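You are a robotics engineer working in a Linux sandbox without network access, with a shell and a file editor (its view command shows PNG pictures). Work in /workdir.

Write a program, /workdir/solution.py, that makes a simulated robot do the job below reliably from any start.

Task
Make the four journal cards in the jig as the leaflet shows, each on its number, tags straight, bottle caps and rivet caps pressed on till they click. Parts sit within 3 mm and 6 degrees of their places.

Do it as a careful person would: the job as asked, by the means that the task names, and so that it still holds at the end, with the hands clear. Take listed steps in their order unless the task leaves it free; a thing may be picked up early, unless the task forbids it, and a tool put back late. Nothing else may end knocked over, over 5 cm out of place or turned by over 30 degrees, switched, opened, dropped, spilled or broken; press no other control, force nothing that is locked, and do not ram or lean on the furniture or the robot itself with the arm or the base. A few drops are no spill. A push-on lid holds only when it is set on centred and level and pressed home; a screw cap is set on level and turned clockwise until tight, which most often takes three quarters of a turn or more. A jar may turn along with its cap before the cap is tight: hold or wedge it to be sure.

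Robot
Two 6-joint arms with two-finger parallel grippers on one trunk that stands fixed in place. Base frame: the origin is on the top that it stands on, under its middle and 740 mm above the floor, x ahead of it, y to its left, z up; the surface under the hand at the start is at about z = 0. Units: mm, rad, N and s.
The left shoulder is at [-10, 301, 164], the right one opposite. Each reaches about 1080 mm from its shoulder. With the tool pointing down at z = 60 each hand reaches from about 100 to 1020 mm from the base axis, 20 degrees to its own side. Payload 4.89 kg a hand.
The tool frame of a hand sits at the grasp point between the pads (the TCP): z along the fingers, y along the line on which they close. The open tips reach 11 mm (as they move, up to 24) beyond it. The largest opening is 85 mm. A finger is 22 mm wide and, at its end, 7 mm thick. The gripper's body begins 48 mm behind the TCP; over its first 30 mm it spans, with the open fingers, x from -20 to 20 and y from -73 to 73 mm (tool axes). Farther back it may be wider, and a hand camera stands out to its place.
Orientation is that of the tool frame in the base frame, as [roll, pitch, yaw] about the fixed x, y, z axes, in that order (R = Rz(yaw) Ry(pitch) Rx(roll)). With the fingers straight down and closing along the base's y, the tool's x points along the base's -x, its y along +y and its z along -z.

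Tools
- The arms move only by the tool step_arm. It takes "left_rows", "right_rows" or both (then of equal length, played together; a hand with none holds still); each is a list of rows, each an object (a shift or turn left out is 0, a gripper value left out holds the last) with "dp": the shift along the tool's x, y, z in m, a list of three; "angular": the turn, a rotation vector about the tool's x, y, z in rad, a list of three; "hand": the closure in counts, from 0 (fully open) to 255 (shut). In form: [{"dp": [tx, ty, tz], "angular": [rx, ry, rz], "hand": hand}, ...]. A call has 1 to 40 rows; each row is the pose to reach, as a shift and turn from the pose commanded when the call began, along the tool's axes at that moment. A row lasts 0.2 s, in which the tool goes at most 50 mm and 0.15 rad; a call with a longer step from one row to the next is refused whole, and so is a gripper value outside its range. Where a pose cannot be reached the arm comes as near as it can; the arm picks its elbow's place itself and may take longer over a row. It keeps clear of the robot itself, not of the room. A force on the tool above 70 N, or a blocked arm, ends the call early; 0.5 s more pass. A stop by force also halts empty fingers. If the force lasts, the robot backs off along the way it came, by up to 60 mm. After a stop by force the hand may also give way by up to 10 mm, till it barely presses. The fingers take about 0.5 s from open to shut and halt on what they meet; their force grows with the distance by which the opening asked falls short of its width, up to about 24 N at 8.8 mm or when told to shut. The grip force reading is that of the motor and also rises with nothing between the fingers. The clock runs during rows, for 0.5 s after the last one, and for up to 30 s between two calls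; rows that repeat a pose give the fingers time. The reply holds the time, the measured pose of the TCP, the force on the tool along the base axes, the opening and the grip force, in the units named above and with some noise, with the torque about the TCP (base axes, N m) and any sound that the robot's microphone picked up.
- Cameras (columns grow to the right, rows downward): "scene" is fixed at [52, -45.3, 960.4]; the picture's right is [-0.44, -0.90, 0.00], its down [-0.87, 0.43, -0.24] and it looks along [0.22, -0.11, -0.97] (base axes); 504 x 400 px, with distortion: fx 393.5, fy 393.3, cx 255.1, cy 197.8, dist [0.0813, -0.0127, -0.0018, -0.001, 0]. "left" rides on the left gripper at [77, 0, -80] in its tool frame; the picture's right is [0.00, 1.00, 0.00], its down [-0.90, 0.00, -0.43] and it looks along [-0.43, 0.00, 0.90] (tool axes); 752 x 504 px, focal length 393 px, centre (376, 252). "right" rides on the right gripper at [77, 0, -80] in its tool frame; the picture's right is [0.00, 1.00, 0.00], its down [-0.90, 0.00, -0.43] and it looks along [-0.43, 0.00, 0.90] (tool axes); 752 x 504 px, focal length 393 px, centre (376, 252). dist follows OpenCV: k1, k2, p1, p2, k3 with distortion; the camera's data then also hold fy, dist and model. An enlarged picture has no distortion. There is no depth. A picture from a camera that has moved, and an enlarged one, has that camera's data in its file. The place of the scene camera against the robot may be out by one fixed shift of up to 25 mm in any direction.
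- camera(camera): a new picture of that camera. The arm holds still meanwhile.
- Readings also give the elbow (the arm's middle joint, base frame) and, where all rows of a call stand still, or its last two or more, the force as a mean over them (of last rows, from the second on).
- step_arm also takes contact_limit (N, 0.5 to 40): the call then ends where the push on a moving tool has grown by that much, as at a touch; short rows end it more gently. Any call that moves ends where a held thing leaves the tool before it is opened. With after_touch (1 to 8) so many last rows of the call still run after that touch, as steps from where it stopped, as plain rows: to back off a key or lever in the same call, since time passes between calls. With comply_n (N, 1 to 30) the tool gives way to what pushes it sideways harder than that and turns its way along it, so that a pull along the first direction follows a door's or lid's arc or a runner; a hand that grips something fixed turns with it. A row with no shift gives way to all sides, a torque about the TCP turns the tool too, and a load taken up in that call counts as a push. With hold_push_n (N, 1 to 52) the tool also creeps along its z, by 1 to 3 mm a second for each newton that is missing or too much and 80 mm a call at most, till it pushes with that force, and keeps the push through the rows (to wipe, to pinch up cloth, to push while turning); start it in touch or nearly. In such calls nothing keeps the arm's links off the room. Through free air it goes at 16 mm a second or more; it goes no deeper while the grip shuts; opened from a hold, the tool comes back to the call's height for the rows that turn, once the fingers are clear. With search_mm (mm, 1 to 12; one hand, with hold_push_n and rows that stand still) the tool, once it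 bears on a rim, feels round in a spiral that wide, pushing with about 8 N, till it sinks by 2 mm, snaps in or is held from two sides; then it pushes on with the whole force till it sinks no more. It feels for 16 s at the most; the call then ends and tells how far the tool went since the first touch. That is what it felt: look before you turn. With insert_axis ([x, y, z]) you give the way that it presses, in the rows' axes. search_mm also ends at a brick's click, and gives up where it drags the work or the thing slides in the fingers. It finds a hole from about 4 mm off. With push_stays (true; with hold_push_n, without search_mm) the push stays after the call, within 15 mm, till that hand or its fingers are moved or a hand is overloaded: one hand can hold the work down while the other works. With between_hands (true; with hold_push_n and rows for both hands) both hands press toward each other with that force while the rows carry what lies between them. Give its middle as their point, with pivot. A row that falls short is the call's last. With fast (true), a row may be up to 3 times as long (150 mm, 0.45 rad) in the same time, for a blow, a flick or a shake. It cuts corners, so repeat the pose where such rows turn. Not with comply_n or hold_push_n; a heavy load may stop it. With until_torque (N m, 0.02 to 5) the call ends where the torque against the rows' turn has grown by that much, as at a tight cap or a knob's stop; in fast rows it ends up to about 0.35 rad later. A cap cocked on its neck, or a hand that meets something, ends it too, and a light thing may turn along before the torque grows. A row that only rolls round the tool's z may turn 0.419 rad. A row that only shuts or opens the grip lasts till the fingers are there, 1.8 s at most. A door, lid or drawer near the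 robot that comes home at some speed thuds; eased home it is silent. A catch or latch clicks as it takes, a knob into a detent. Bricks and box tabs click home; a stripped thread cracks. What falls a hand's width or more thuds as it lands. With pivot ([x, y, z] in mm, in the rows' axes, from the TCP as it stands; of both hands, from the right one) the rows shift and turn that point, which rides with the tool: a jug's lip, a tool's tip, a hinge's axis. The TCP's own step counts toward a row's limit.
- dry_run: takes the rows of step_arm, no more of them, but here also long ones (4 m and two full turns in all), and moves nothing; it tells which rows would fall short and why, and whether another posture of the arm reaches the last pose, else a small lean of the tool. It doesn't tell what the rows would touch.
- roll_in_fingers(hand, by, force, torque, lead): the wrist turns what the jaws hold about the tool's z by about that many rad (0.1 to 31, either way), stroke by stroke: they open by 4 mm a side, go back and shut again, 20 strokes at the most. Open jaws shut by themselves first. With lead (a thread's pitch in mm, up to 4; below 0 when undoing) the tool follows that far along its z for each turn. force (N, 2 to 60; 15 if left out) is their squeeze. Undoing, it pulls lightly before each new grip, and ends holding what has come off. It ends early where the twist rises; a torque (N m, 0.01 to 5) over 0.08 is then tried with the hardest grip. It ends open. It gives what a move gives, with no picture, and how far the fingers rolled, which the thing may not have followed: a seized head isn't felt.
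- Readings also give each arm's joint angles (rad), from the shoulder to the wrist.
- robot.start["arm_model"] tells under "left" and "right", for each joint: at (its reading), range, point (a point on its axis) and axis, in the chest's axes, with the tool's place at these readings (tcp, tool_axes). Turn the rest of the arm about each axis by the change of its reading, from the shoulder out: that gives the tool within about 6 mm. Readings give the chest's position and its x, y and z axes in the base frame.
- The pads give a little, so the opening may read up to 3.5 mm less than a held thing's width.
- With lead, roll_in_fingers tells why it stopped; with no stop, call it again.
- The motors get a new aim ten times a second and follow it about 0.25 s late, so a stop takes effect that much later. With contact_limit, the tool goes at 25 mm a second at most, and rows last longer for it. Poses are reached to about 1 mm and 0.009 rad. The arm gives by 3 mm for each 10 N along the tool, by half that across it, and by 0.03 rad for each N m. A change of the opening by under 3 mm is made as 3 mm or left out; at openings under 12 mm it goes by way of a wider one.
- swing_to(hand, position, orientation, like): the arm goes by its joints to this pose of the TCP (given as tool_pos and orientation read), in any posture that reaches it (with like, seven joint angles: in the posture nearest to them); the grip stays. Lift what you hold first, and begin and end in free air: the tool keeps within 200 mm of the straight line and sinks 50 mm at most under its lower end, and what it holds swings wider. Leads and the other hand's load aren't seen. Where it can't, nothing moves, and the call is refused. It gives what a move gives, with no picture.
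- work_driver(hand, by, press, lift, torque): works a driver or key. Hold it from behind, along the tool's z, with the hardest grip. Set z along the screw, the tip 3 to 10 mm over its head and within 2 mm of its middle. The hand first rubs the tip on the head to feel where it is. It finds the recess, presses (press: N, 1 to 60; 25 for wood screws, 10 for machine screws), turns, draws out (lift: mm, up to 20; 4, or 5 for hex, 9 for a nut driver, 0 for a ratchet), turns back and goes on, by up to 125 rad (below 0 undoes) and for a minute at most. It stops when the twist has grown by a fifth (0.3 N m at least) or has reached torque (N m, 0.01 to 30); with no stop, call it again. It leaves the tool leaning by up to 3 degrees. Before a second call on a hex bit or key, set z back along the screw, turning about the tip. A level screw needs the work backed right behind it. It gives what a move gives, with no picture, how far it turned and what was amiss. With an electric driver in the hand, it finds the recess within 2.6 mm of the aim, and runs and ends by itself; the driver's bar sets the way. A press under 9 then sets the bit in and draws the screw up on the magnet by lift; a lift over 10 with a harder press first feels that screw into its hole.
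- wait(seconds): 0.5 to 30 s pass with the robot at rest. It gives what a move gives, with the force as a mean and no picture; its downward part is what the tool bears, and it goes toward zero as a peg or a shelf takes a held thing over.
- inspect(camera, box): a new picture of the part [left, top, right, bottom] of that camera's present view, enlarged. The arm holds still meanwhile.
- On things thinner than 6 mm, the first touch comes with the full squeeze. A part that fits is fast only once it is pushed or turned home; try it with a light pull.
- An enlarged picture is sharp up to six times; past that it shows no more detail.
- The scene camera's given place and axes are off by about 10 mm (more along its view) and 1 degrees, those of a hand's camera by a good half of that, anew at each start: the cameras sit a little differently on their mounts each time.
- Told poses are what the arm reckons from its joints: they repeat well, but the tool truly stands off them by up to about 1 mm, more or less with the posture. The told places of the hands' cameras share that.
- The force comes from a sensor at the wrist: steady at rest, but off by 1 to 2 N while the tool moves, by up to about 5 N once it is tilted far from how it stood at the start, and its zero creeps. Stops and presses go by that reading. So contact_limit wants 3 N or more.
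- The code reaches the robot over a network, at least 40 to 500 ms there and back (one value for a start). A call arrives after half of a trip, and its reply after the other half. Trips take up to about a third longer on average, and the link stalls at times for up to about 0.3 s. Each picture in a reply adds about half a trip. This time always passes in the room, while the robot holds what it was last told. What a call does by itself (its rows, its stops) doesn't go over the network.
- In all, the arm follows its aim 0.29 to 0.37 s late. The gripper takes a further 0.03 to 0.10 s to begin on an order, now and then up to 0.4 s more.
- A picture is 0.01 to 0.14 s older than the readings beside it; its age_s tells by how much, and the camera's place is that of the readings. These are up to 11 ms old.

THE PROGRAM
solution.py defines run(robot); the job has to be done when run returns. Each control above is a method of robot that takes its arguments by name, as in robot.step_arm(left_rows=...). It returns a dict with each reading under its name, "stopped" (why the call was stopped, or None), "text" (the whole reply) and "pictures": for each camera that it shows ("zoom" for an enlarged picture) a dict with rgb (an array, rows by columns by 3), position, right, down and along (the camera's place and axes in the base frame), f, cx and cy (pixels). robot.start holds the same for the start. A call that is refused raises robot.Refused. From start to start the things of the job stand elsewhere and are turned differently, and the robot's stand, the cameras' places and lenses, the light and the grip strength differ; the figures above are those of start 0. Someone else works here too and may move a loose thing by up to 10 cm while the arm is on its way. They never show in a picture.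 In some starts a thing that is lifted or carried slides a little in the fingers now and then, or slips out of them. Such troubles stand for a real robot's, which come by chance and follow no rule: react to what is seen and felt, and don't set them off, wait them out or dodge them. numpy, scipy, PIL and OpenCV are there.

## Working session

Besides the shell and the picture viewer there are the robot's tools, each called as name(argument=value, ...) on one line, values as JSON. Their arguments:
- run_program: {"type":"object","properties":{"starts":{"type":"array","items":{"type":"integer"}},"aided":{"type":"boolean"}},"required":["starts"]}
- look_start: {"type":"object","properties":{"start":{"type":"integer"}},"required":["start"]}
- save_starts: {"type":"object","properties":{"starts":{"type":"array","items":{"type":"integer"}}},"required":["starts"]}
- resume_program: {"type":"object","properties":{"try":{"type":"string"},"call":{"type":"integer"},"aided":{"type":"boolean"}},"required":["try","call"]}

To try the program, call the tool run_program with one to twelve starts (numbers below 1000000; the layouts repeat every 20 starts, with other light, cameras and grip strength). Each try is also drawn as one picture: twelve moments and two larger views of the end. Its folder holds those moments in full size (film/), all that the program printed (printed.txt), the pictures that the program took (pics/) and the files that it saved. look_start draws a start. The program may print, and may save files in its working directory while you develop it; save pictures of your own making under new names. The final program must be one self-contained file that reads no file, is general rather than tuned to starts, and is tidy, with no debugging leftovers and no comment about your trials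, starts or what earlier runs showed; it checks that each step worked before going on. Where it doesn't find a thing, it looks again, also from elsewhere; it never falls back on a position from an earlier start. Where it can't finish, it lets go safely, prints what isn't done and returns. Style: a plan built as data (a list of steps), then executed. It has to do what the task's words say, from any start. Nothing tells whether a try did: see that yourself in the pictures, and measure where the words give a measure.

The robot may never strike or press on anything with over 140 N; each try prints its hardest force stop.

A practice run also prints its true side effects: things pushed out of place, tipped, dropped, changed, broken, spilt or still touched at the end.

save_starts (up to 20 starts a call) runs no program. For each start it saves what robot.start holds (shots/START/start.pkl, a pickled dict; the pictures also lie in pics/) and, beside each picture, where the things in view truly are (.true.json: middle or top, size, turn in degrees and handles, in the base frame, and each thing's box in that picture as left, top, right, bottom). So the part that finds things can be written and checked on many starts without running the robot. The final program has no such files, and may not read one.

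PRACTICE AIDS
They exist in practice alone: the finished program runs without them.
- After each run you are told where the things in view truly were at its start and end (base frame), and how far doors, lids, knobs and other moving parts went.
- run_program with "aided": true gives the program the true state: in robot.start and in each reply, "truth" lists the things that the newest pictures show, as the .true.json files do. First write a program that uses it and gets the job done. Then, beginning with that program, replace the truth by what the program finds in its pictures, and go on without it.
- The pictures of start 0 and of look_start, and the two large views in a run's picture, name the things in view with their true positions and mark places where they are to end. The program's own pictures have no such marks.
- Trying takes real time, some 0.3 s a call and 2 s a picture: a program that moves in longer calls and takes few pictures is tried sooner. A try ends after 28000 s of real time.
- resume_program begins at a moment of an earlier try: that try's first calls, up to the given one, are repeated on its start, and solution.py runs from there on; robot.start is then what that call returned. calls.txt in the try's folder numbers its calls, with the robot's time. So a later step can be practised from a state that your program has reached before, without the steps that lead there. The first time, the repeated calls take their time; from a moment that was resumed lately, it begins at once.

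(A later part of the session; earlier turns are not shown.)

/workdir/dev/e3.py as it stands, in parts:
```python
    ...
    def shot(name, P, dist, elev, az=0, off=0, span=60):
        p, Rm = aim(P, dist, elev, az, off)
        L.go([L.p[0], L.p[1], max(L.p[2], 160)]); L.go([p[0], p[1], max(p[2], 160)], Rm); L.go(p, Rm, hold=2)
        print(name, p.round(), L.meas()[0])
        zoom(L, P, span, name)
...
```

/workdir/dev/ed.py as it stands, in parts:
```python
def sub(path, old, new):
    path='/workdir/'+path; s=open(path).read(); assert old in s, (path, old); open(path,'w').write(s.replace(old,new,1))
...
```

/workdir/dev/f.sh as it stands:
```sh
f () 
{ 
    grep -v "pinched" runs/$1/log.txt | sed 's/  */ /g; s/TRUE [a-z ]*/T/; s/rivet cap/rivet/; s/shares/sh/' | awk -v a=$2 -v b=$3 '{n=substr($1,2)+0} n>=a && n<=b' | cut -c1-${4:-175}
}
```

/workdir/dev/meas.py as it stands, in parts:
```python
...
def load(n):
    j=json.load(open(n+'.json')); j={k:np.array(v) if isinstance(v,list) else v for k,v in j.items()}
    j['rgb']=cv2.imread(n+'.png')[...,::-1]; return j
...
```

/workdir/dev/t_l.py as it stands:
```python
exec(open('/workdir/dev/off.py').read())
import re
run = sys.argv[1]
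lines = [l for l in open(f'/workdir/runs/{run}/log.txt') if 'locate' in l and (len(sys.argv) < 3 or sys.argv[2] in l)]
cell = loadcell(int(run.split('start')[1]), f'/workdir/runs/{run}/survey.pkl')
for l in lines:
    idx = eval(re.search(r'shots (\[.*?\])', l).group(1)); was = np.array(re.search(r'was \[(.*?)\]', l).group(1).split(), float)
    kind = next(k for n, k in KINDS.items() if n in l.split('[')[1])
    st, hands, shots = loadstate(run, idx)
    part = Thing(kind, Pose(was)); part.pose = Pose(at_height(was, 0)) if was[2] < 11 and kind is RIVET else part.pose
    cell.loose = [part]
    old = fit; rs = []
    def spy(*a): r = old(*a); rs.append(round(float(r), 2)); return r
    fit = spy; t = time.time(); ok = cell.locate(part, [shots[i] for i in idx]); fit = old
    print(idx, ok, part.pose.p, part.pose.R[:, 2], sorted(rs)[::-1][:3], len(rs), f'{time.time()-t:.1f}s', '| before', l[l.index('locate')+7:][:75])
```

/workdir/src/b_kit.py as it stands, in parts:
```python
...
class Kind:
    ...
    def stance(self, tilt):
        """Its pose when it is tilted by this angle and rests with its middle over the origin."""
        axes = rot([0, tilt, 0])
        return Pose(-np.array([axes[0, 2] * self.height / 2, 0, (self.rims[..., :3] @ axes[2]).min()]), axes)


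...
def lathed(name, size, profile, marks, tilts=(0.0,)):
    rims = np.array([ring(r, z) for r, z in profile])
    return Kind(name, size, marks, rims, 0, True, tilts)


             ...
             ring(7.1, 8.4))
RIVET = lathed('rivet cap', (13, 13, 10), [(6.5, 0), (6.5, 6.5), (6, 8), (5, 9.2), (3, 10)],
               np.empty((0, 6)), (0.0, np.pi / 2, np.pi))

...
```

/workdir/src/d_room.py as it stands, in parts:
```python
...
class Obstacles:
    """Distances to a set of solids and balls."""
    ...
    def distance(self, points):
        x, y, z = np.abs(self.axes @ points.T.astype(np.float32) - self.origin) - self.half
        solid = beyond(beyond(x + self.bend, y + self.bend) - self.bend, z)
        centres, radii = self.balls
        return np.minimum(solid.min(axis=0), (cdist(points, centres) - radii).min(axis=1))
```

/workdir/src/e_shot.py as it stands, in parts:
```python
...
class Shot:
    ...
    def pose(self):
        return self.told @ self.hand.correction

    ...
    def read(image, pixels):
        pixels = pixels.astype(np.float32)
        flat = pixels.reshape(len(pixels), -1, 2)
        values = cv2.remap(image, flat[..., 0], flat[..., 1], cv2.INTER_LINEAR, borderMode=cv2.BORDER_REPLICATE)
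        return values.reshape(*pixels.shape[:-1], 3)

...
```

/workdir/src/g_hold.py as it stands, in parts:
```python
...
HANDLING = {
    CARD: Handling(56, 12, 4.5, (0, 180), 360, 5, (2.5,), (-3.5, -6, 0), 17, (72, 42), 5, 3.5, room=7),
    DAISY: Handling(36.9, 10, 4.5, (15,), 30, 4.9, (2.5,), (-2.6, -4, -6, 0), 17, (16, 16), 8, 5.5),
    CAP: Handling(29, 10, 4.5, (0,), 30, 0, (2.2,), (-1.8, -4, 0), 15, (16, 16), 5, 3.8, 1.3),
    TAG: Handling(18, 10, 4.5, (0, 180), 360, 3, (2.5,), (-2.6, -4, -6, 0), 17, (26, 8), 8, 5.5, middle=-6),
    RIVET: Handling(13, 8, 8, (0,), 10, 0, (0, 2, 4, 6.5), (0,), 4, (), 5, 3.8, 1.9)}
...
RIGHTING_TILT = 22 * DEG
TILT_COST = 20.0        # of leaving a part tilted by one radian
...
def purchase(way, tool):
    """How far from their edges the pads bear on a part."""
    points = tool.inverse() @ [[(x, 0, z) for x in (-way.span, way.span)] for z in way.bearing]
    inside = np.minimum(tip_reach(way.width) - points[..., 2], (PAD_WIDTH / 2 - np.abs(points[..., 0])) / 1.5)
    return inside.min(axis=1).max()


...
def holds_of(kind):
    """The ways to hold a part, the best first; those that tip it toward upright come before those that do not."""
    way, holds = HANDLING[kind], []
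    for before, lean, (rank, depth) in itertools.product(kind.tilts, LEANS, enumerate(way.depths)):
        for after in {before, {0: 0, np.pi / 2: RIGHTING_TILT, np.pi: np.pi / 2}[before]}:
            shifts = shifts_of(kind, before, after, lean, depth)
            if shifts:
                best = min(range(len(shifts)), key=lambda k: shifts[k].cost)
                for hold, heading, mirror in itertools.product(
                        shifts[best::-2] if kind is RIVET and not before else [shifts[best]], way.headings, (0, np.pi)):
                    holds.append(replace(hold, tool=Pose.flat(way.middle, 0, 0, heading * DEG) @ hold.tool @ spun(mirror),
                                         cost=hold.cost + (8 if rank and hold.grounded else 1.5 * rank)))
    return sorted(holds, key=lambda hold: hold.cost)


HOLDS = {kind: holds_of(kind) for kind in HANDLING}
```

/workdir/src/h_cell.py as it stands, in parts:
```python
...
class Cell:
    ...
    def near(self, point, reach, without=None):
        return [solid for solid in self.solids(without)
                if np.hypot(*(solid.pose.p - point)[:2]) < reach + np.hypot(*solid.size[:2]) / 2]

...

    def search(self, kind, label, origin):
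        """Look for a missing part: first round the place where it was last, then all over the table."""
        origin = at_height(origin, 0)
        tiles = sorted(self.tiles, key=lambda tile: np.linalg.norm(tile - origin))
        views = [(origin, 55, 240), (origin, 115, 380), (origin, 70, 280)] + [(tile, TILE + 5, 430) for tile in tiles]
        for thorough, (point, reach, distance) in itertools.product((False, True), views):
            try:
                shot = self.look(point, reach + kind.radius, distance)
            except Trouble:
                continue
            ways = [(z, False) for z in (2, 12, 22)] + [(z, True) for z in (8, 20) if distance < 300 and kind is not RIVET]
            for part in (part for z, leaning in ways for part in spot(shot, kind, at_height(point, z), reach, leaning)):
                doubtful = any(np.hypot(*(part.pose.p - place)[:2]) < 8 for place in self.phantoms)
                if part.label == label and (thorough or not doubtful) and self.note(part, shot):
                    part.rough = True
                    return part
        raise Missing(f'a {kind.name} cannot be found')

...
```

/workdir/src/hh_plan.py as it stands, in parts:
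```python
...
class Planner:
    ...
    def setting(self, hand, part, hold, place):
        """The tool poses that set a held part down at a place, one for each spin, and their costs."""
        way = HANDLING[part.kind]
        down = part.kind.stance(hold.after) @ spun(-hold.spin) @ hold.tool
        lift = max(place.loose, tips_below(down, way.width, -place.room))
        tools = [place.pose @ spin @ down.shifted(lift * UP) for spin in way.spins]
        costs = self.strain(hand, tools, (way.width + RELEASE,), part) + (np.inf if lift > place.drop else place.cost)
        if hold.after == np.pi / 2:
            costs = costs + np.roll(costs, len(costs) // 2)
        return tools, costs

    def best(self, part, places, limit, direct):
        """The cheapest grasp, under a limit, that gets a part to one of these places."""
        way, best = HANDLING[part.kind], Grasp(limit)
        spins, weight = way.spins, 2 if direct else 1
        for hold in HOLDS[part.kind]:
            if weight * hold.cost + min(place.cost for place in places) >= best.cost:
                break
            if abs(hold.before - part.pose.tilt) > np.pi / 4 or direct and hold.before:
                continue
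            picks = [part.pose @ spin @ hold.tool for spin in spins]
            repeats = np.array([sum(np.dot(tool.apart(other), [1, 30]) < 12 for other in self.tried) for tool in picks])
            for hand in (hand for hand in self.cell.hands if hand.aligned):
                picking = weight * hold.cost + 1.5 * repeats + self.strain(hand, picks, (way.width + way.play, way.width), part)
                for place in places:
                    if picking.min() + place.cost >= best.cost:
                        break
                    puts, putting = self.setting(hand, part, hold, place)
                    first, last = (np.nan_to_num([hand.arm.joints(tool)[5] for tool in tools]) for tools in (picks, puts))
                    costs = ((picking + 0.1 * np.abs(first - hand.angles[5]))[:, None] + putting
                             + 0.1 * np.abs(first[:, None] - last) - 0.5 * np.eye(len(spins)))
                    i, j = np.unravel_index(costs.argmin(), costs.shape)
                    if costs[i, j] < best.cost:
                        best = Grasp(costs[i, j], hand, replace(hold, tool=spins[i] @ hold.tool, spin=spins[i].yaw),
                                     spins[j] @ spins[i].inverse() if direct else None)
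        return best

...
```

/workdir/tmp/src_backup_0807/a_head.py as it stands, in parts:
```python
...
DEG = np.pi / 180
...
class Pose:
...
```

```bash
cd /workdir && . dev/f.sh; f 032_start15 402 562 200 | grep -v "seated" | sed 's/ yaw [-0-9.]* tilt/ t/' | head -75
```

```text
[402 605s] == rivet on card 8 
[406 615s] locate True rivet [ 225.98 -210.06 -0. ] t 0.0 was [ 229.1 -209.52 4. ] sh [0.95, 0.95, 0.63] 28 shots [106, 107] T[226.0, -210.0, 5.0] yaw 42.0 tilt 0
[406 615s] choose left cost 1.5 lean 0 cam up yaw 159 depth -0.0 grounded direct [ 225.98 -210.06 -0. ] cpu 0.9
[413 630s] locate True rivet [ 226.62 -209.98 -0. ] t 0.0 was [ 225.98 -210.06 -0. ] sh [0.92, 0.92, 0.56] 28 shots [108, 109] T[226.0, -210.0, 5.0] yaw 42.0 tilt 0
[415 635s] feel 4 True settled [0.18 0.38 0.31] 1 end [-0.02 0.18 3.61] z 23.9 F [-0.6 -0.8 0.8]
[418 640s] STOP stopped in row 7 (left hand): the held thing left the tool; the commanded pose is now the measured one
[418 640s] !! TROUBLE Dropped the rivet is not in the fingers | gap 4.3 at [ 226.3 -209.8 82.5]
[418 640s] !! TROUBLE Dropped the rivet is not in the fingers | gap 4.3 at [ 226.3 -209.8 82.5]
[418 640s] !! TROUBLE Dropped the rivet is not in the fingers | gap 4.3 at [ 226.3 -209.8 82.5]
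[418 640s] !! TROUBLE Dropped the rivet is not in the fingers | gap 4.3 at [ 226.3 -209.8 82.5]
[418 640s] !! TROUBLE Dropped the rivet is not in the fingers | gap 4.3 at [ 226.3 -209.8 82.5]
[421 646s] search found rivet [ 223.05 -223.36 2. ] t 0.0 T[223.0, -222.0, 7.0] yaw 162.0 tilt 90 shot 110
[425 657s] locate True rivet [ 222.61 -226.95 6.5 ] t 90.0 was [ 223.05 -223.36 2. ] sh [0.86, 0.86, 0.86] 28 shots [111, 112] T[223.0, -222.0, 7.0] yaw 162.0 tilt 90
[425 657s] choose left cost 0.8 lean 29 cam down yaw 44 depth 9.0 HAUL [-22.98 19.28 0. ] [ 222.61 -226.95 6.5 ] cpu 9.9
[429 672s] locate True rivet [ 221.88 -226.28 6.5 ] t 90.0 was [ 222.61 -226.95 6.5 ] sh [0.95, 0.95, 0.94] 28 shots [113, 114] T[223.0, -222.0, 7.0] yaw 162.0 tilt 90
[435 681s] feel 4 True settled [0.88 0.45 0.13] 5 end [ 1.18 -0.05 2.93] z 37.3 F [-0.8 -1. -0.7]
[438 686s] dragged [-22.98 19.28 0. ] to [ 199.25 -206.73 6.5 ]
[442 698s] locate True rivet [ 220.13 -218.83 6.5 ] t 90.0 was [ 199.25 -206.73 6.5 ] sh [0.77, 0.76, 0.76] 351 shots [115, 116] T[216.0, -216.0, 7.0] yaw -58.0 tilt 116
[442 698s] choose left cost 20.6 lean 12 cam down yaw 152 depth -6.5 grounded RELAY 90>22 [ 220.13 -218.83 6.5 ] cpu 4.3
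[446 716s] locate True rivet [ 214.51 -220.27 6.5 ] t 90.0 was [ 220.13 -218.83 6.5 ] sh [0.77, 0.76, 0.67] 56 shots [117, 118] T[216.0, -216.0, 7.0] yaw -58.0 tilt 116
[446 716s] choose left cost 17.1 lean 37 cam up yaw -117 depth -6.5 grounded RELAY 90>22 [ 214.51 -220.27 6.5 ] cpu 4.0
[450 727s] locate True rivet [ 219.86 -216.89 6.5 ] t 90.0 was [ 214.51 -220.27 6.5 ] sh [0.68, 0.68, 0.64] 56 shots [119, 120] T[216.0, -216.0, 7.0] yaw -58.0 tilt 116
[450 727s] choose left cost 20.3 lean 12 cam down yaw 147 depth -6.5 grounded RELAY 90>22 [ 219.86 -216.89 6.5 ] cpu 4.4
[454 739s] locate True rivet [ 218.63 -213.15 4.53] t 64.6 was [ 219.86 -216.89 6.5 ] sh [0.98, 0.98, 0.96] 411 shots [121, 122] T[216.0, -216.0, 7.0] yaw -58.0 tilt 116
[454 739s] !! TROUBLE Trouble the rivet looks different each time | gap 21.1 at [ 198.9 -202.7 82.4]
[454 739s] choose left cost 16.4 lean 14 cam up yaw 50 depth -1.6 grounded RELAY 90>22 [ 218.63 -213.15 4.53] cpu 4.0
[458 757s] locate True rivet [ 213.41 -219.63 6.5 ] t 90.0 was [ 218.63 -213.15 4.53] sh [0.7, 0.64, 0.63] 56 shots [123, 124] T[216.0, -216.0, 7.0] yaw -58.0 tilt 116
[458 757s] choose left cost 17.3 lean 37 cam down yaw 44 depth -6.5 grounded RELAY 90>22 [ 213.41 -219.63 6.5 ] cpu 4.3
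[462 766s] locate True rivet [ 218.13 -214.45 6.5 ] t 90.0 was [ 213.41 -219.63 6.5 ] sh [0.73, 0.73, 0.71] 56 shots [125, 126] T[216.0, -216.0, 7.0] yaw -58.0 tilt 116
[462 766s] choose left cost 30.2 lean 0 cam up yaw 52 depth -6.5 grounded RELAY 90>90 [ 218.13 -214.45 6.5 ] cpu 3.6
[466 775s] locate True rivet [ 213.65 -219.26 6.5 ] t 90.0 was [ 218.13 -214.45 6.5 ] sh [0.97, 0.97, 0.97] 418 shots [127, 128] T[216.0, -216.0, 7.0] yaw -58.0 tilt 116
[466 775s] !! TROUBLE Trouble the rivet looks different each time | gap 21.1 at [ 215.2 -218.4 82.3]
[466 775s] choose left cost 17.3 lean 37 cam down yaw 47 depth -6.5 grounded RELAY 90>22 [ 213.65 -219.26 6.5 ] cpu 4.1
[470 790s] locate True rivet [ 218.24 -214.24 6.5 ] t 90.0 was [ 213.65 -219.26 6.5 ] sh [0.74, 0.73, 0.68] 56 shots [129, 130] T[216.0, -216.0, 7.0] yaw -58.0 tilt 116
[470 790s] choose left cost 30.2 lean 0 cam up yaw 51 depth -6.5 grounded RELAY 90>90 [ 218.24 -214.24 6.5 ] cpu 3.6
[474 798s] locate True rivet [ 213.55 -219.38 6.5 ] t 90.0 was [ 218.24 -214.24 6.5 ] sh [0.97, 0.97, 0.97] 421 shots [131, 132] T[216.0, -216.0, 7.0] yaw -58.0 tilt 116
[474 798s] choose left cost 17.3 lean 37 cam down yaw 47 depth -6.5 grounded RELAY 90>22 [ 213.55 -219.38 6.5 ] cpu 4.0
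[478 813s] locate True rivet [ 218.01 -214.26 6.5 ] t 90.0 was [ 213.55 -219.38 6.5 ] sh [0.71, 0.71, 0.7] 56 shots [133, 134] T[216.0, -216.0, 7.0] yaw -58.0 tilt 116
[478 813s] !! TROUBLE Trouble the rivet looks different each time | gap 21.1 at [ 253.1 -176.5 82.2]
[478 813s] choose left cost 30.2 lean 0 cam up yaw 53 depth -6.5 grounded RELAY 90>90 [ 218.01 -214.26 6.5 ] cpu 3.6
[482 822s] locate True rivet [ 218.48 -213.55 6.5 ] t 90.0 was [ 218.01 -214.26 6.5 ] sh [0.97, 0.97, 0.97] 421 shots [135, 136] T[216.0, -216.0, 7.0] yaw -58.0 tilt 116
[488 838s] feel 4 True settled [0.3 0.27 0.11] 5 end [0.2 0.27 3.91] z 24.2 F [-0.5 -0.2 0.2]
[491 843s] landing [ 473.21 -230.74 6.5 ] t 90.0
[498 860s] feel 4.5 True settled [-0.02 0.61 -0.4 ] 5 end [-0.02 0.41 5.7 ] z 24.1 F [-1.4 -0.6 0.9]
[504 872s] locate True rivet [ 473.13 -231.1 6.5 ] t 90.0 was [ 473.25 -230.37 6.2 ] sh [0.68, 0.63, 0.61] 56 shots [137, 138] T[471.0, -233.0, 7.0] yaw -64.0 tilt 116
[504 872s] choose left cost 16.5 lean 37 cam down yaw -126 depth -6.5 grounded RELAY 90>22 [ 473.13 -231.1 6.5 ] cpu 5.7
[508 884s] locate True rivet [ 467.32 -237.54 6.5 ] t 90.0 was [ 473.13 -231.1 6.5 ] sh [0.66, 0.64, 0.63] 56 shots [139, 140] T[471.0, -233.0, 7.0] yaw -64.0 tilt 116
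[508 884s] choose left cost 17.4 lean 37 cam up yaw -130 depth -6.5 grounded RELAY 90>22 [ 467.32 -237.54 6.5 ] cpu 5.9
[512 896s] locate True rivet [ 469.97 -235.46 6.5 ] t 90.0 was [ 467.32 -237.54 6.5 ] sh [0.98, 0.98, 0.98] 424 shots [141, 142] T[471.0, -233.0, 7.0] yaw -64.0 tilt 116
[512 896s] choose left cost 17.4 lean 37 cam up yaw -126 depth -6.5 grounded RELAY 90>22 [ 469.97 -235.46 6.5 ] cpu 5.6
[516 912s] locate True rivet [ 474.1 -229.9 3.82] t 64.3 was [ 469.97 -235.46 6.5 ] sh [0.98, 0.97, 0.79] 424 shots [143, 144] T[471.0, -233.0, 7.0] yaw -64.0 tilt 116
[516 912s] !! TROUBLE Trouble the rivet looks different each time | gap 21.1 at [ 504.5 -188.4 82.2]
[516 912s] choose left cost 14.2 lean 14 cam down yaw -135 depth -1.5 grounded RELAY 90>22 [ 474.1 -229.9 3.82] cpu 4.9
[520 929s] locate True rivet [ 473.36 -231.28 6.5 ] t 90.0 was [ 474.1 -229.9 3.82] sh [0.76, 0.76, 0.75] 56 shots [145, 146] T[471.0, -233.0, 7.0] yaw -64.0 tilt 116
[520 929s] choose left cost 16.2 lean 37 cam down yaw -134 depth -6.5 grounded RELAY 90>22 [ 473.36 -231.28 6.5 ] cpu 5.5
[524 939s] locate True rivet [ 468.16 -237.8 6.5 ] t 90.0 was [ 473.36 -231.28 6.5 ] sh [0.73, 0.72, 0.7] 56 shots [147, 148] T[471.0, -233.0, 7.0] yaw -64.0 tilt 116
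[524 939s] choose left cost 17.2 lean 37 cam up yaw -126 depth -6.5 grounded RELAY 90>22 [ 468.16 -237.8 6.5 ] cpu 5.9
[528 951s] locate True rivet [ 470.24 -235.46 6.5 ] t 90.0 was [ 468.16 -237.8 6.5 ] sh [0.67, 0.59, 0.58] 56 shots [149, 150] T[471.0, -233.0, 7.0] yaw -64.0 tilt 116
[530 955s] feel 4 True settled [-0.17 0.25 -0.1 ] 1 end [ 3.81 5.76 16.28] z 38.3 F [-1.3 -0.9 -1.6]
[530 955s] !! TROUBLE Trouble the fingers met something on their way to the rivet | gap 20.8 at [ 483. -216.9 38.3]
[531 957s] choose left cost 18.9 lean 37 cam up yaw -125 depth -6.5 grounded RELAY 90>22 [ 470.24 -235.46 6.5 ] cpu 6.4
[535 967s] locate True rivet [ 472.73 -232.18 3.91] t 38.1 was [ 470.24 -235.46 6.5 ] sh [0.97, 0.97, 0.79] 423 shots [151, 152] T[471.0, -233.0, 7.0] yaw -64.0 tilt 116
[535 967s] choose left cost 1.3 lean 38 cam down yaw -133 depth -3.1 grounded direct [ 472.73 -232.18 3.91] cpu 0.5
[539 979s] locate True rivet [ 468.28 -238.28 6.5 ] t 90.0 was [ 472.73 -232.18 3.91] sh [0.68, 0.64, 0.62] 56 shots [153, 154] T[471.0, -233.0, 7.0] yaw -64.0 tilt 116
[539 979s] choose left cost 18.7 lean 37 cam up yaw -125 depth -6.5 grounded RELAY 90>22 [ 468.28 -238.28 6.5 ] cpu 6.3
[543 992s] locate True rivet [ 469.72 -235.26 6.5 ] t 90.0 was [ 468.28 -238.28 6.5 ] sh [0.67, 0.63, 0.61] 56 shots [155, 156] T[471.0, -233.0, 7.0] yaw -64.0 tilt 116
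[543 992s] !! TROUBLE Trouble the rivet looks different each time | gap 21.1 at [ 501.4 -191. 82.1]
[543 992s] choose left cost 18.9 lean 37 cam up yaw -129 depth -6.5 grounded RELAY 90>22 [ 469.72 -235.26 6.5 ] cpu 6.3
[547 1002s] locate True rivet [ 474.1 -228.79 6.5 ] t 90.0 was [ 469.72 -235.26 6.5 ] sh [0.98, 0.98, 0.79] 424 shots [157, 158] T[471.0, -233.0, 7.0] yaw -64.0 tilt 116
[547 1002s] choose left cost 16.4 lean 37 cam down yaw -120 depth -6.5 grounded RELAY 90>22 [ 474.1 -228.79 6.5 ] cpu 6.0
[551 1021s] locate True rivet [ 472.06 -232.95 6.17] t 64.8 was [ 474.1 -228.79 6.5 ] sh [0.97, 0.94, 0.93] 148 shots [159, 160] T[471.0, -233.0, 7.0] yaw -64.0 tilt 116
[551 1021s] choose left cost 14.1 lean 14 cam down yaw -136 depth -1.7 grounded RELAY 90>22 [ 472.06 -232.95 6.17] cpu 5.7
[555 1034s] locate True rivet [ 473.63 -231.05 6.5 ] t 90.0 was [ 472.06 -232.95 6.17] sh [0.74, 0.7, 0.69] 56 shots [161, 162] T[471.0, -233.0, 7.0] yaw -64.0 tilt 116
[555 1034s] !! TROUBLE Trouble the rivet looks different each time | gap 21.1 at [ 467.2 -250.8 81.7]
[555 1034s] choose left cost 16.1 lean 37 cam down yaw -134 depth -6.5 grounded RELAY 90>22 [ 473.63 -231.05 6.5 ] cpu 5.7
```

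```bash
cd /workdir && cat dev/v.py | head -30; python dev/v.py 032_start15 121,122,141,142,143,144,113,114 4 raw; python - <<'E'
import pickle
st=pickle.load(open('/workdir/runs/032_start15/state.pkl','rb'))
for k in (113,121,141):
    print([t for t in st['shots'][k]['truth'] if 'rivet' in t['name']])
E
```

```text
# view shots: v.py RUN idx,idx,... [cols]
exec(open('/workdir/dev/off.py').read())
run = sys.argv[1]; idx = [int(i) for i in sys.argv[2].split(',')]
st, hands, shots = loadstate(run, idx)
ims = []
for i in idx:
    s = shots[i]; im = canvas(s).copy()
    if len(sys.argv) <= 4:
        last = {}
        for name, sh, slack, p, R, r, who in st['fits']:
            if i in sh and name in KINDS and (name not in last or who in ('rest',) or r > last[name][2]): last[name] = (p, R, r)
        for name, (p, R, r) in last.items(): draw(im, s, Thing(KINDS[name], Pose(p, R)))
    cv2.putText(im, str(i), (8, 28), 0, 0.9, (0, 255, 255), 2); ims.append(im)
sheet(ims, int(sys.argv[3]) if len(sys.argv) > 3 else 2, w=600 if len(idx) > 2 else None)
[{'name': 'brass rivet cap', 'centre': [612.0, -435.0, 5.0], 'size': [13.0, 13.0, 10.0], 'yaw': 159.0, 'tilt': 0, 'foot_top_z': [0.0, 10.0]}, {'name': 'brass rivet cap', 'centre': [223.0, -222.0, 7.0], 'size': [13.0, 13.0, 10.0], 'yaw': 162.0, 'tilt': 90, 'foot_top_z': [-2.0, 16.0]}]
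[{'name': 'brass rivet cap', 'centre': [612.0, -435.0, 5.0], 'size': [13.0, 13.0, 10.0], 'yaw': 159.0, 'tilt': 0, 'foot_top_z': [0.0, 10.0]}, {'name': 'brass rivet cap', 'centre': [216.0, -216.0, 7.0], 'size': [13.0, 13.0, 10.0], 'yaw': -58.0, 'tilt': 116, 'foot_top_z': [-4.0, 17.0]}]
[{'name': 'brass rivet cap', 'centre': [612.0, -435.0, 5.0], 'size': [13.0, 13.0, 10.0], 'yaw': 159.0, 'tilt': 0, 'foot_top_z': [0.0, 10.0]}, {'name': 'brass rivet cap', 'centre': [471.0, -233.0, 7.0], 'size': [13.0, 13.0, 10.0], 'yaw': -64.0, 'tilt': 116, 'foot_top_z': [-4.0, 17.0]}]
```

View /workdir/tmp/a.png

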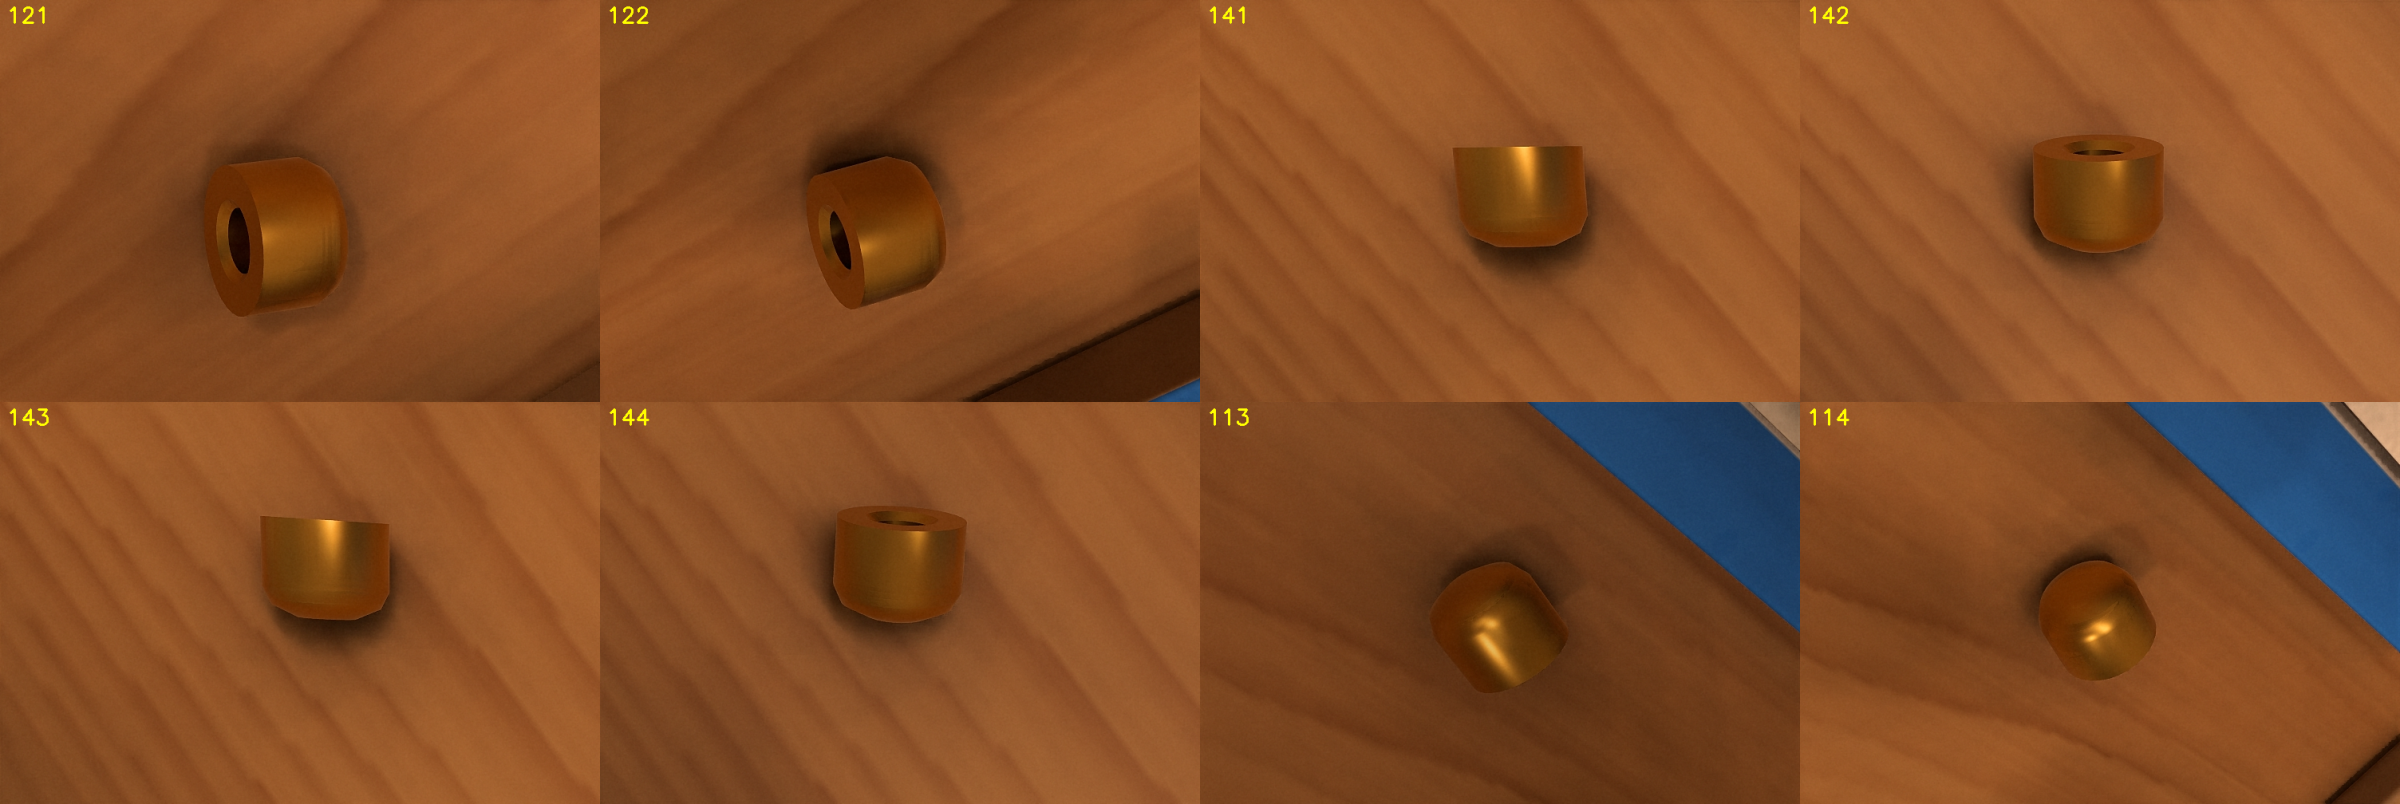

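```bash
cd /workdir && python - <<'E'
exec(open('dev/ed.py').read())
sub('src/b_kit.py', """RIVET = lathed('rivet cap', (13, 13, 10), [(6.5, 0), (6.5, 6.5), (6, 8), (5, 9.2), (3, 10)],
               np.empty((0, 6)), (0.0, np.pi / 2, np.pi))""", """RIVET = lathed('rivet cap', (13, 13, 10), [(6.5, 0), (6.5, 7), (5.5, 9), (3, 10)],
               np.empty((0, 6)), (0.0, np.pi / 2, np.pi / 2 + np.arctan(0.5), np.pi))""")
sub('src/g_hold.py', "for after in {before, {0: 0, np.pi / 2: RIGHTING_TILT, np.pi: np.pi / 2}[before]}:", "for after in {before, min(before, np.pi / 2), min(before, RIGHTING_TILT)}:")
sub('src/hh_plan.py', "        if hold.after == np.pi / 2:\n", "        if np.pi / 2 <= hold.after < np.pi:\n")
sub('src/hh_plan.py', "        spins, weight = way.spins, 2 if direct else 1\n", "        spins, weight = way.spins, 2 if direct else 1\n        resting = min(part.kind.tilts, key=lambda tilt: abs(tilt - part.pose.tilt))\n")
sub('src/hh_plan.py', "if abs(hold.before - part.pose.tilt) > np.pi / 4 or direct and hold.before:", "if hold.before != resting or direct and resting:")
sub('src/h_cell.py', """                doubtful = any(""", """                self.ground(part, shot)
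                doubtful = any(""")
sub('src/h_cell.py', """    def search(self, kind, label, origin):""", """    def ground(self, part, shot):
        \"\"\"Slide a part along the line of sight to the first known thing that it could be lying on.\"\"\"
        ray = part.pose.p - shot.pose.p
        feet = part.pose.p + np.outer(np.arange(26, -1, -1) - part.pose.p[2], ray / ray[2])
        solids = Obstacles(self.near(part.pose.p, 60), (shot.pose.p[None], 0))
        part.pose = Pose(feet[np.argmax(solids.distance(feet) < 0.5)], part.pose.R)

    def search(self, kind, label, origin):""")
E
python - <<'E'
exec(open('/workdir/dev/off.py').read())
import collections
c=collections.defaultdict(list)
for h in HOLDS[RIVET]: c[round(h.before/DEG), round(h.after/DEG)].append(h)
for k,v in sorted(c.items()):
    print(k, len(v), [(round(h.cost-TILT_COST*h.after,1), round(180-(RIVET.stance(h.before)@h.tool).tilt/DEG), round(180-(RIVET.stance(h.after)@h.tool).tilt/DEG), round(purchase(HANDLING[RIVET],h.tool),1)) for h in v[:10:2]])
E
python dev/t_l.py 032_start15 "rivet" 2>&1 | cut -c1-130 | sed -n '3,14p;16,24p'
```

```text
(0, 0) 84 [(np.float64(-0.3), 0, 0, np.float64(6.5)), (np.float64(-0.3), 0, 0, np.float64(6.0)), (np.float64(-0.2), 0, 0, np.float64(4.7)), (np.float64(-0.0), 0, 0, np.float64(3.3)), (np.float64(0.7), 6, 6, np.float64(5.3))]
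(90, 22) 16 [(np.float64(7.7), 37, 31, np.float64(3.2)), (np.float64(7.9), 45, 23, np.float64(3.0)), (np.float64(8.5), 30, 38, np.float64(2.6)), (np.float64(8.8), 53, 15, np.float64(3.5)), (np.float64(9.1), 18, 50, np.float64(2.8))]
(90, 90) 20 [(np.float64(-0.3), 0, 0, np.float64(6.5)), (np.float64(0.7), 6, 6, np.float64(5.5)), (np.float64(1.8), 12, 12, np.float64(4.4)), (np.float64(2.8), 18, 18, np.float64(3.7)), (np.float64(3.9), 24, 24, np.float64(4.1))]
(117, 22) 8 [(np.float64(13.9), 60, 35, np.float64(2.9)), (np.float64(15.7), 53, 42, np.float64(2.6)), (np.float64(18.1), 45, 50, np.float64(1.8)), (np.float64(20.6), 37, 58, np.float64(1.5))]
(117, 90) 20 [(np.float64(2.2), 12, 15, np.float64(4.8)), (np.float64(2.8), 18, 9, np.float64(4.5)), (np.float64(3.3), 6, 21, np.float64(4.5)), (np.float64(3.9), 24, 3, np.float64(5.5)), (np.float64(4.9), 0, 27, np.float64(3.6))]
(117, 117) 20 [(np.float64(-0.3), 0, 0, np.float64(7.2)), (np.float64(0.7), 6, 6, np.float64(5.9)), (np.float64(1.8), 12, 12, np.float64(5.3)), (np.float64(2.8), 18, 18, np.float64(4.5)), (np.float64(3.9), 24, 24, np.float64(5.5))]
(180, 90) 10 [(np.float64(10.8), 30, 60, np.float64(2.9)), (np.float64(11.0), 45, 45, np.float64(3.0)), (np.float64(11.2), 37, 53, np.float64(2.7)), (np.float64(11.8), 60, 30, np.float64(2.8)), (np.float64(11.9), 53, 37, np.float64(3.1))]
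(180, 180) 20 [(np.float64(-0.4), 0, 0, np.float64(7.3)), (np.float64(0.7), 6, 6, np.float64(7.3)), (np.float64(1.7), 12, 12, np.float64(6.9)), (np.float64(2.7), 18, 18, np.float64(6.6)), (np.float64(3.7), 24, 24, np.float64(6.3))]
[111, 112] True [ 222.61 -226.97    6.5 ] [ 0.32  0.95 -0.  ] [0.86, 0.86, 0.86] 52 1.1s | before True rivet cap [ 222.61 -226.95 
[113, 114] True [ 221.85 -226.37    6.5 ] [0.32 0.95 0.  ] [0.94, 0.94, 0.94] 52 1.3s | before True rivet cap [ 221.88 -226.28    
[115, 116] True [ 214.19 -219.7     8.17] [ 0.51  0.73 -0.45] [0.93, 0.93, 0.89] 302 5.5s | before True rivet cap [ 220.13 -218.83
[117, 118] True [ 213.98 -219.78    8.94] [ 0.5   0.74 -0.45] [0.94, 0.94, 0.94] 52 1.3s | before True rivet cap [ 214.51 -220.27 
[119, 120] True [ 214.24 -218.89    8.94] [ 0.51  0.73 -0.45] [0.96, 0.96, 0.96] 52 1.2s | before True rivet cap [ 219.86 -216.89 
[121, 122] True [ 213.83 -219.22    8.94] [ 0.5   0.74 -0.45] [0.94, 0.94, 0.94] 52 1.3s | before True rivet cap [ 218.63 -213.15 
[123, 124] True [ 214.33 -219.71    8.94] [ 0.52  0.73 -0.45] [0.95, 0.95, 0.95] 52 1.3s | before True rivet cap [ 213.41 -219.63 
[125, 126] True [ 214.61 -219.37    8.94] [ 0.52  0.73 -0.45] [0.96, 0.96, 0.96] 52 1.3s | before True rivet cap [ 218.13 -214.45 
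[127, 128] True [ 214.09 -219.6     8.94] [ 0.51  0.73 -0.45] [0.96, 0.96, 0.61] 52 1.3s | before True rivet cap [ 213.65 -219.26 
[129, 130] True [ 214.75 -219.13    8.94] [ 0.51  0.73 -0.45] [0.97, 0.97, 0.97] 52 1.3s | before True rivet cap [ 218.24 -214.24 
[131, 132] True [ 213.98 -219.66    8.94] [ 0.52  0.73 -0.45] [0.96, 0.96, 0.61] 52 1.3s | before True rivet cap [ 213.55 -219.38 
[133, 134] True [ 214.46 -219.25    8.94] [ 0.52  0.73 -0.45] [0.97, 0.97, 0.97] 52 1.3s | before True rivet cap [ 218.01 -214.26 
[137, 138] True [ 468.4  -236.49    8.94] [ 0.58  0.68 -0.45] [0.95, 0.95, 0.95] 52 1.3s | before True rivet cap [ 473.13 -231.1  
[139, 140] True [ 468.03 -237.17    8.94] [ 0.58  0.68 -0.45] [0.93, 0.93, 0.92] 52 1.7s | before True rivet cap [ 467.32 -237.54 
[141, 142] True [ 469.06 -236.26    8.94] [ 0.58  0.68 -0.45] [0.96, 0.96, 0.96] 52 1.3s | before True rivet cap [ 469.97 -235.46 
[143, 144] True [ 468.98 -235.98    8.94] [ 0.58  0.68 -0.45] [0.96, 0.96, 0.96] 52 1.3s | before True rivet cap [ 474.1  -229.9  
[145, 146] True [ 468.53 -236.87    8.94] [ 0.57  0.69 -0.45] [0.81, 0.81, 0.81] 104 2.5s | before True rivet cap [ 473.36 -231.28
[147, 148] True [ 468.15 -236.97    8.94] [ 0.59  0.68 -0.45] [0.94, 0.94, 0.93] 52 1.3s | before True rivet cap [ 468.16 -237.8  
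[149, 150] True [ 469.18 -236.27    8.94] [ 0.58  0.68 -0.45] [0.96, 0.96, 0.96] 52 1.3s | before True rivet cap [ 470.24 -235.46 
[151, 152] True [ 469.13 -236.1     8.94] [ 0.58  0.68 -0.45] [0.97, 0.97, 0.97] 52 1.3s | before True rivet cap [ 472.73 -232.18 
[153, 154] True [ 468.13 -237.28    8.94] [ 0.61  0.66 -0.45] [0.94, 0.92, 0.87] 52 1.3s | before True rivet cap [ 468.28 -238.28 
```

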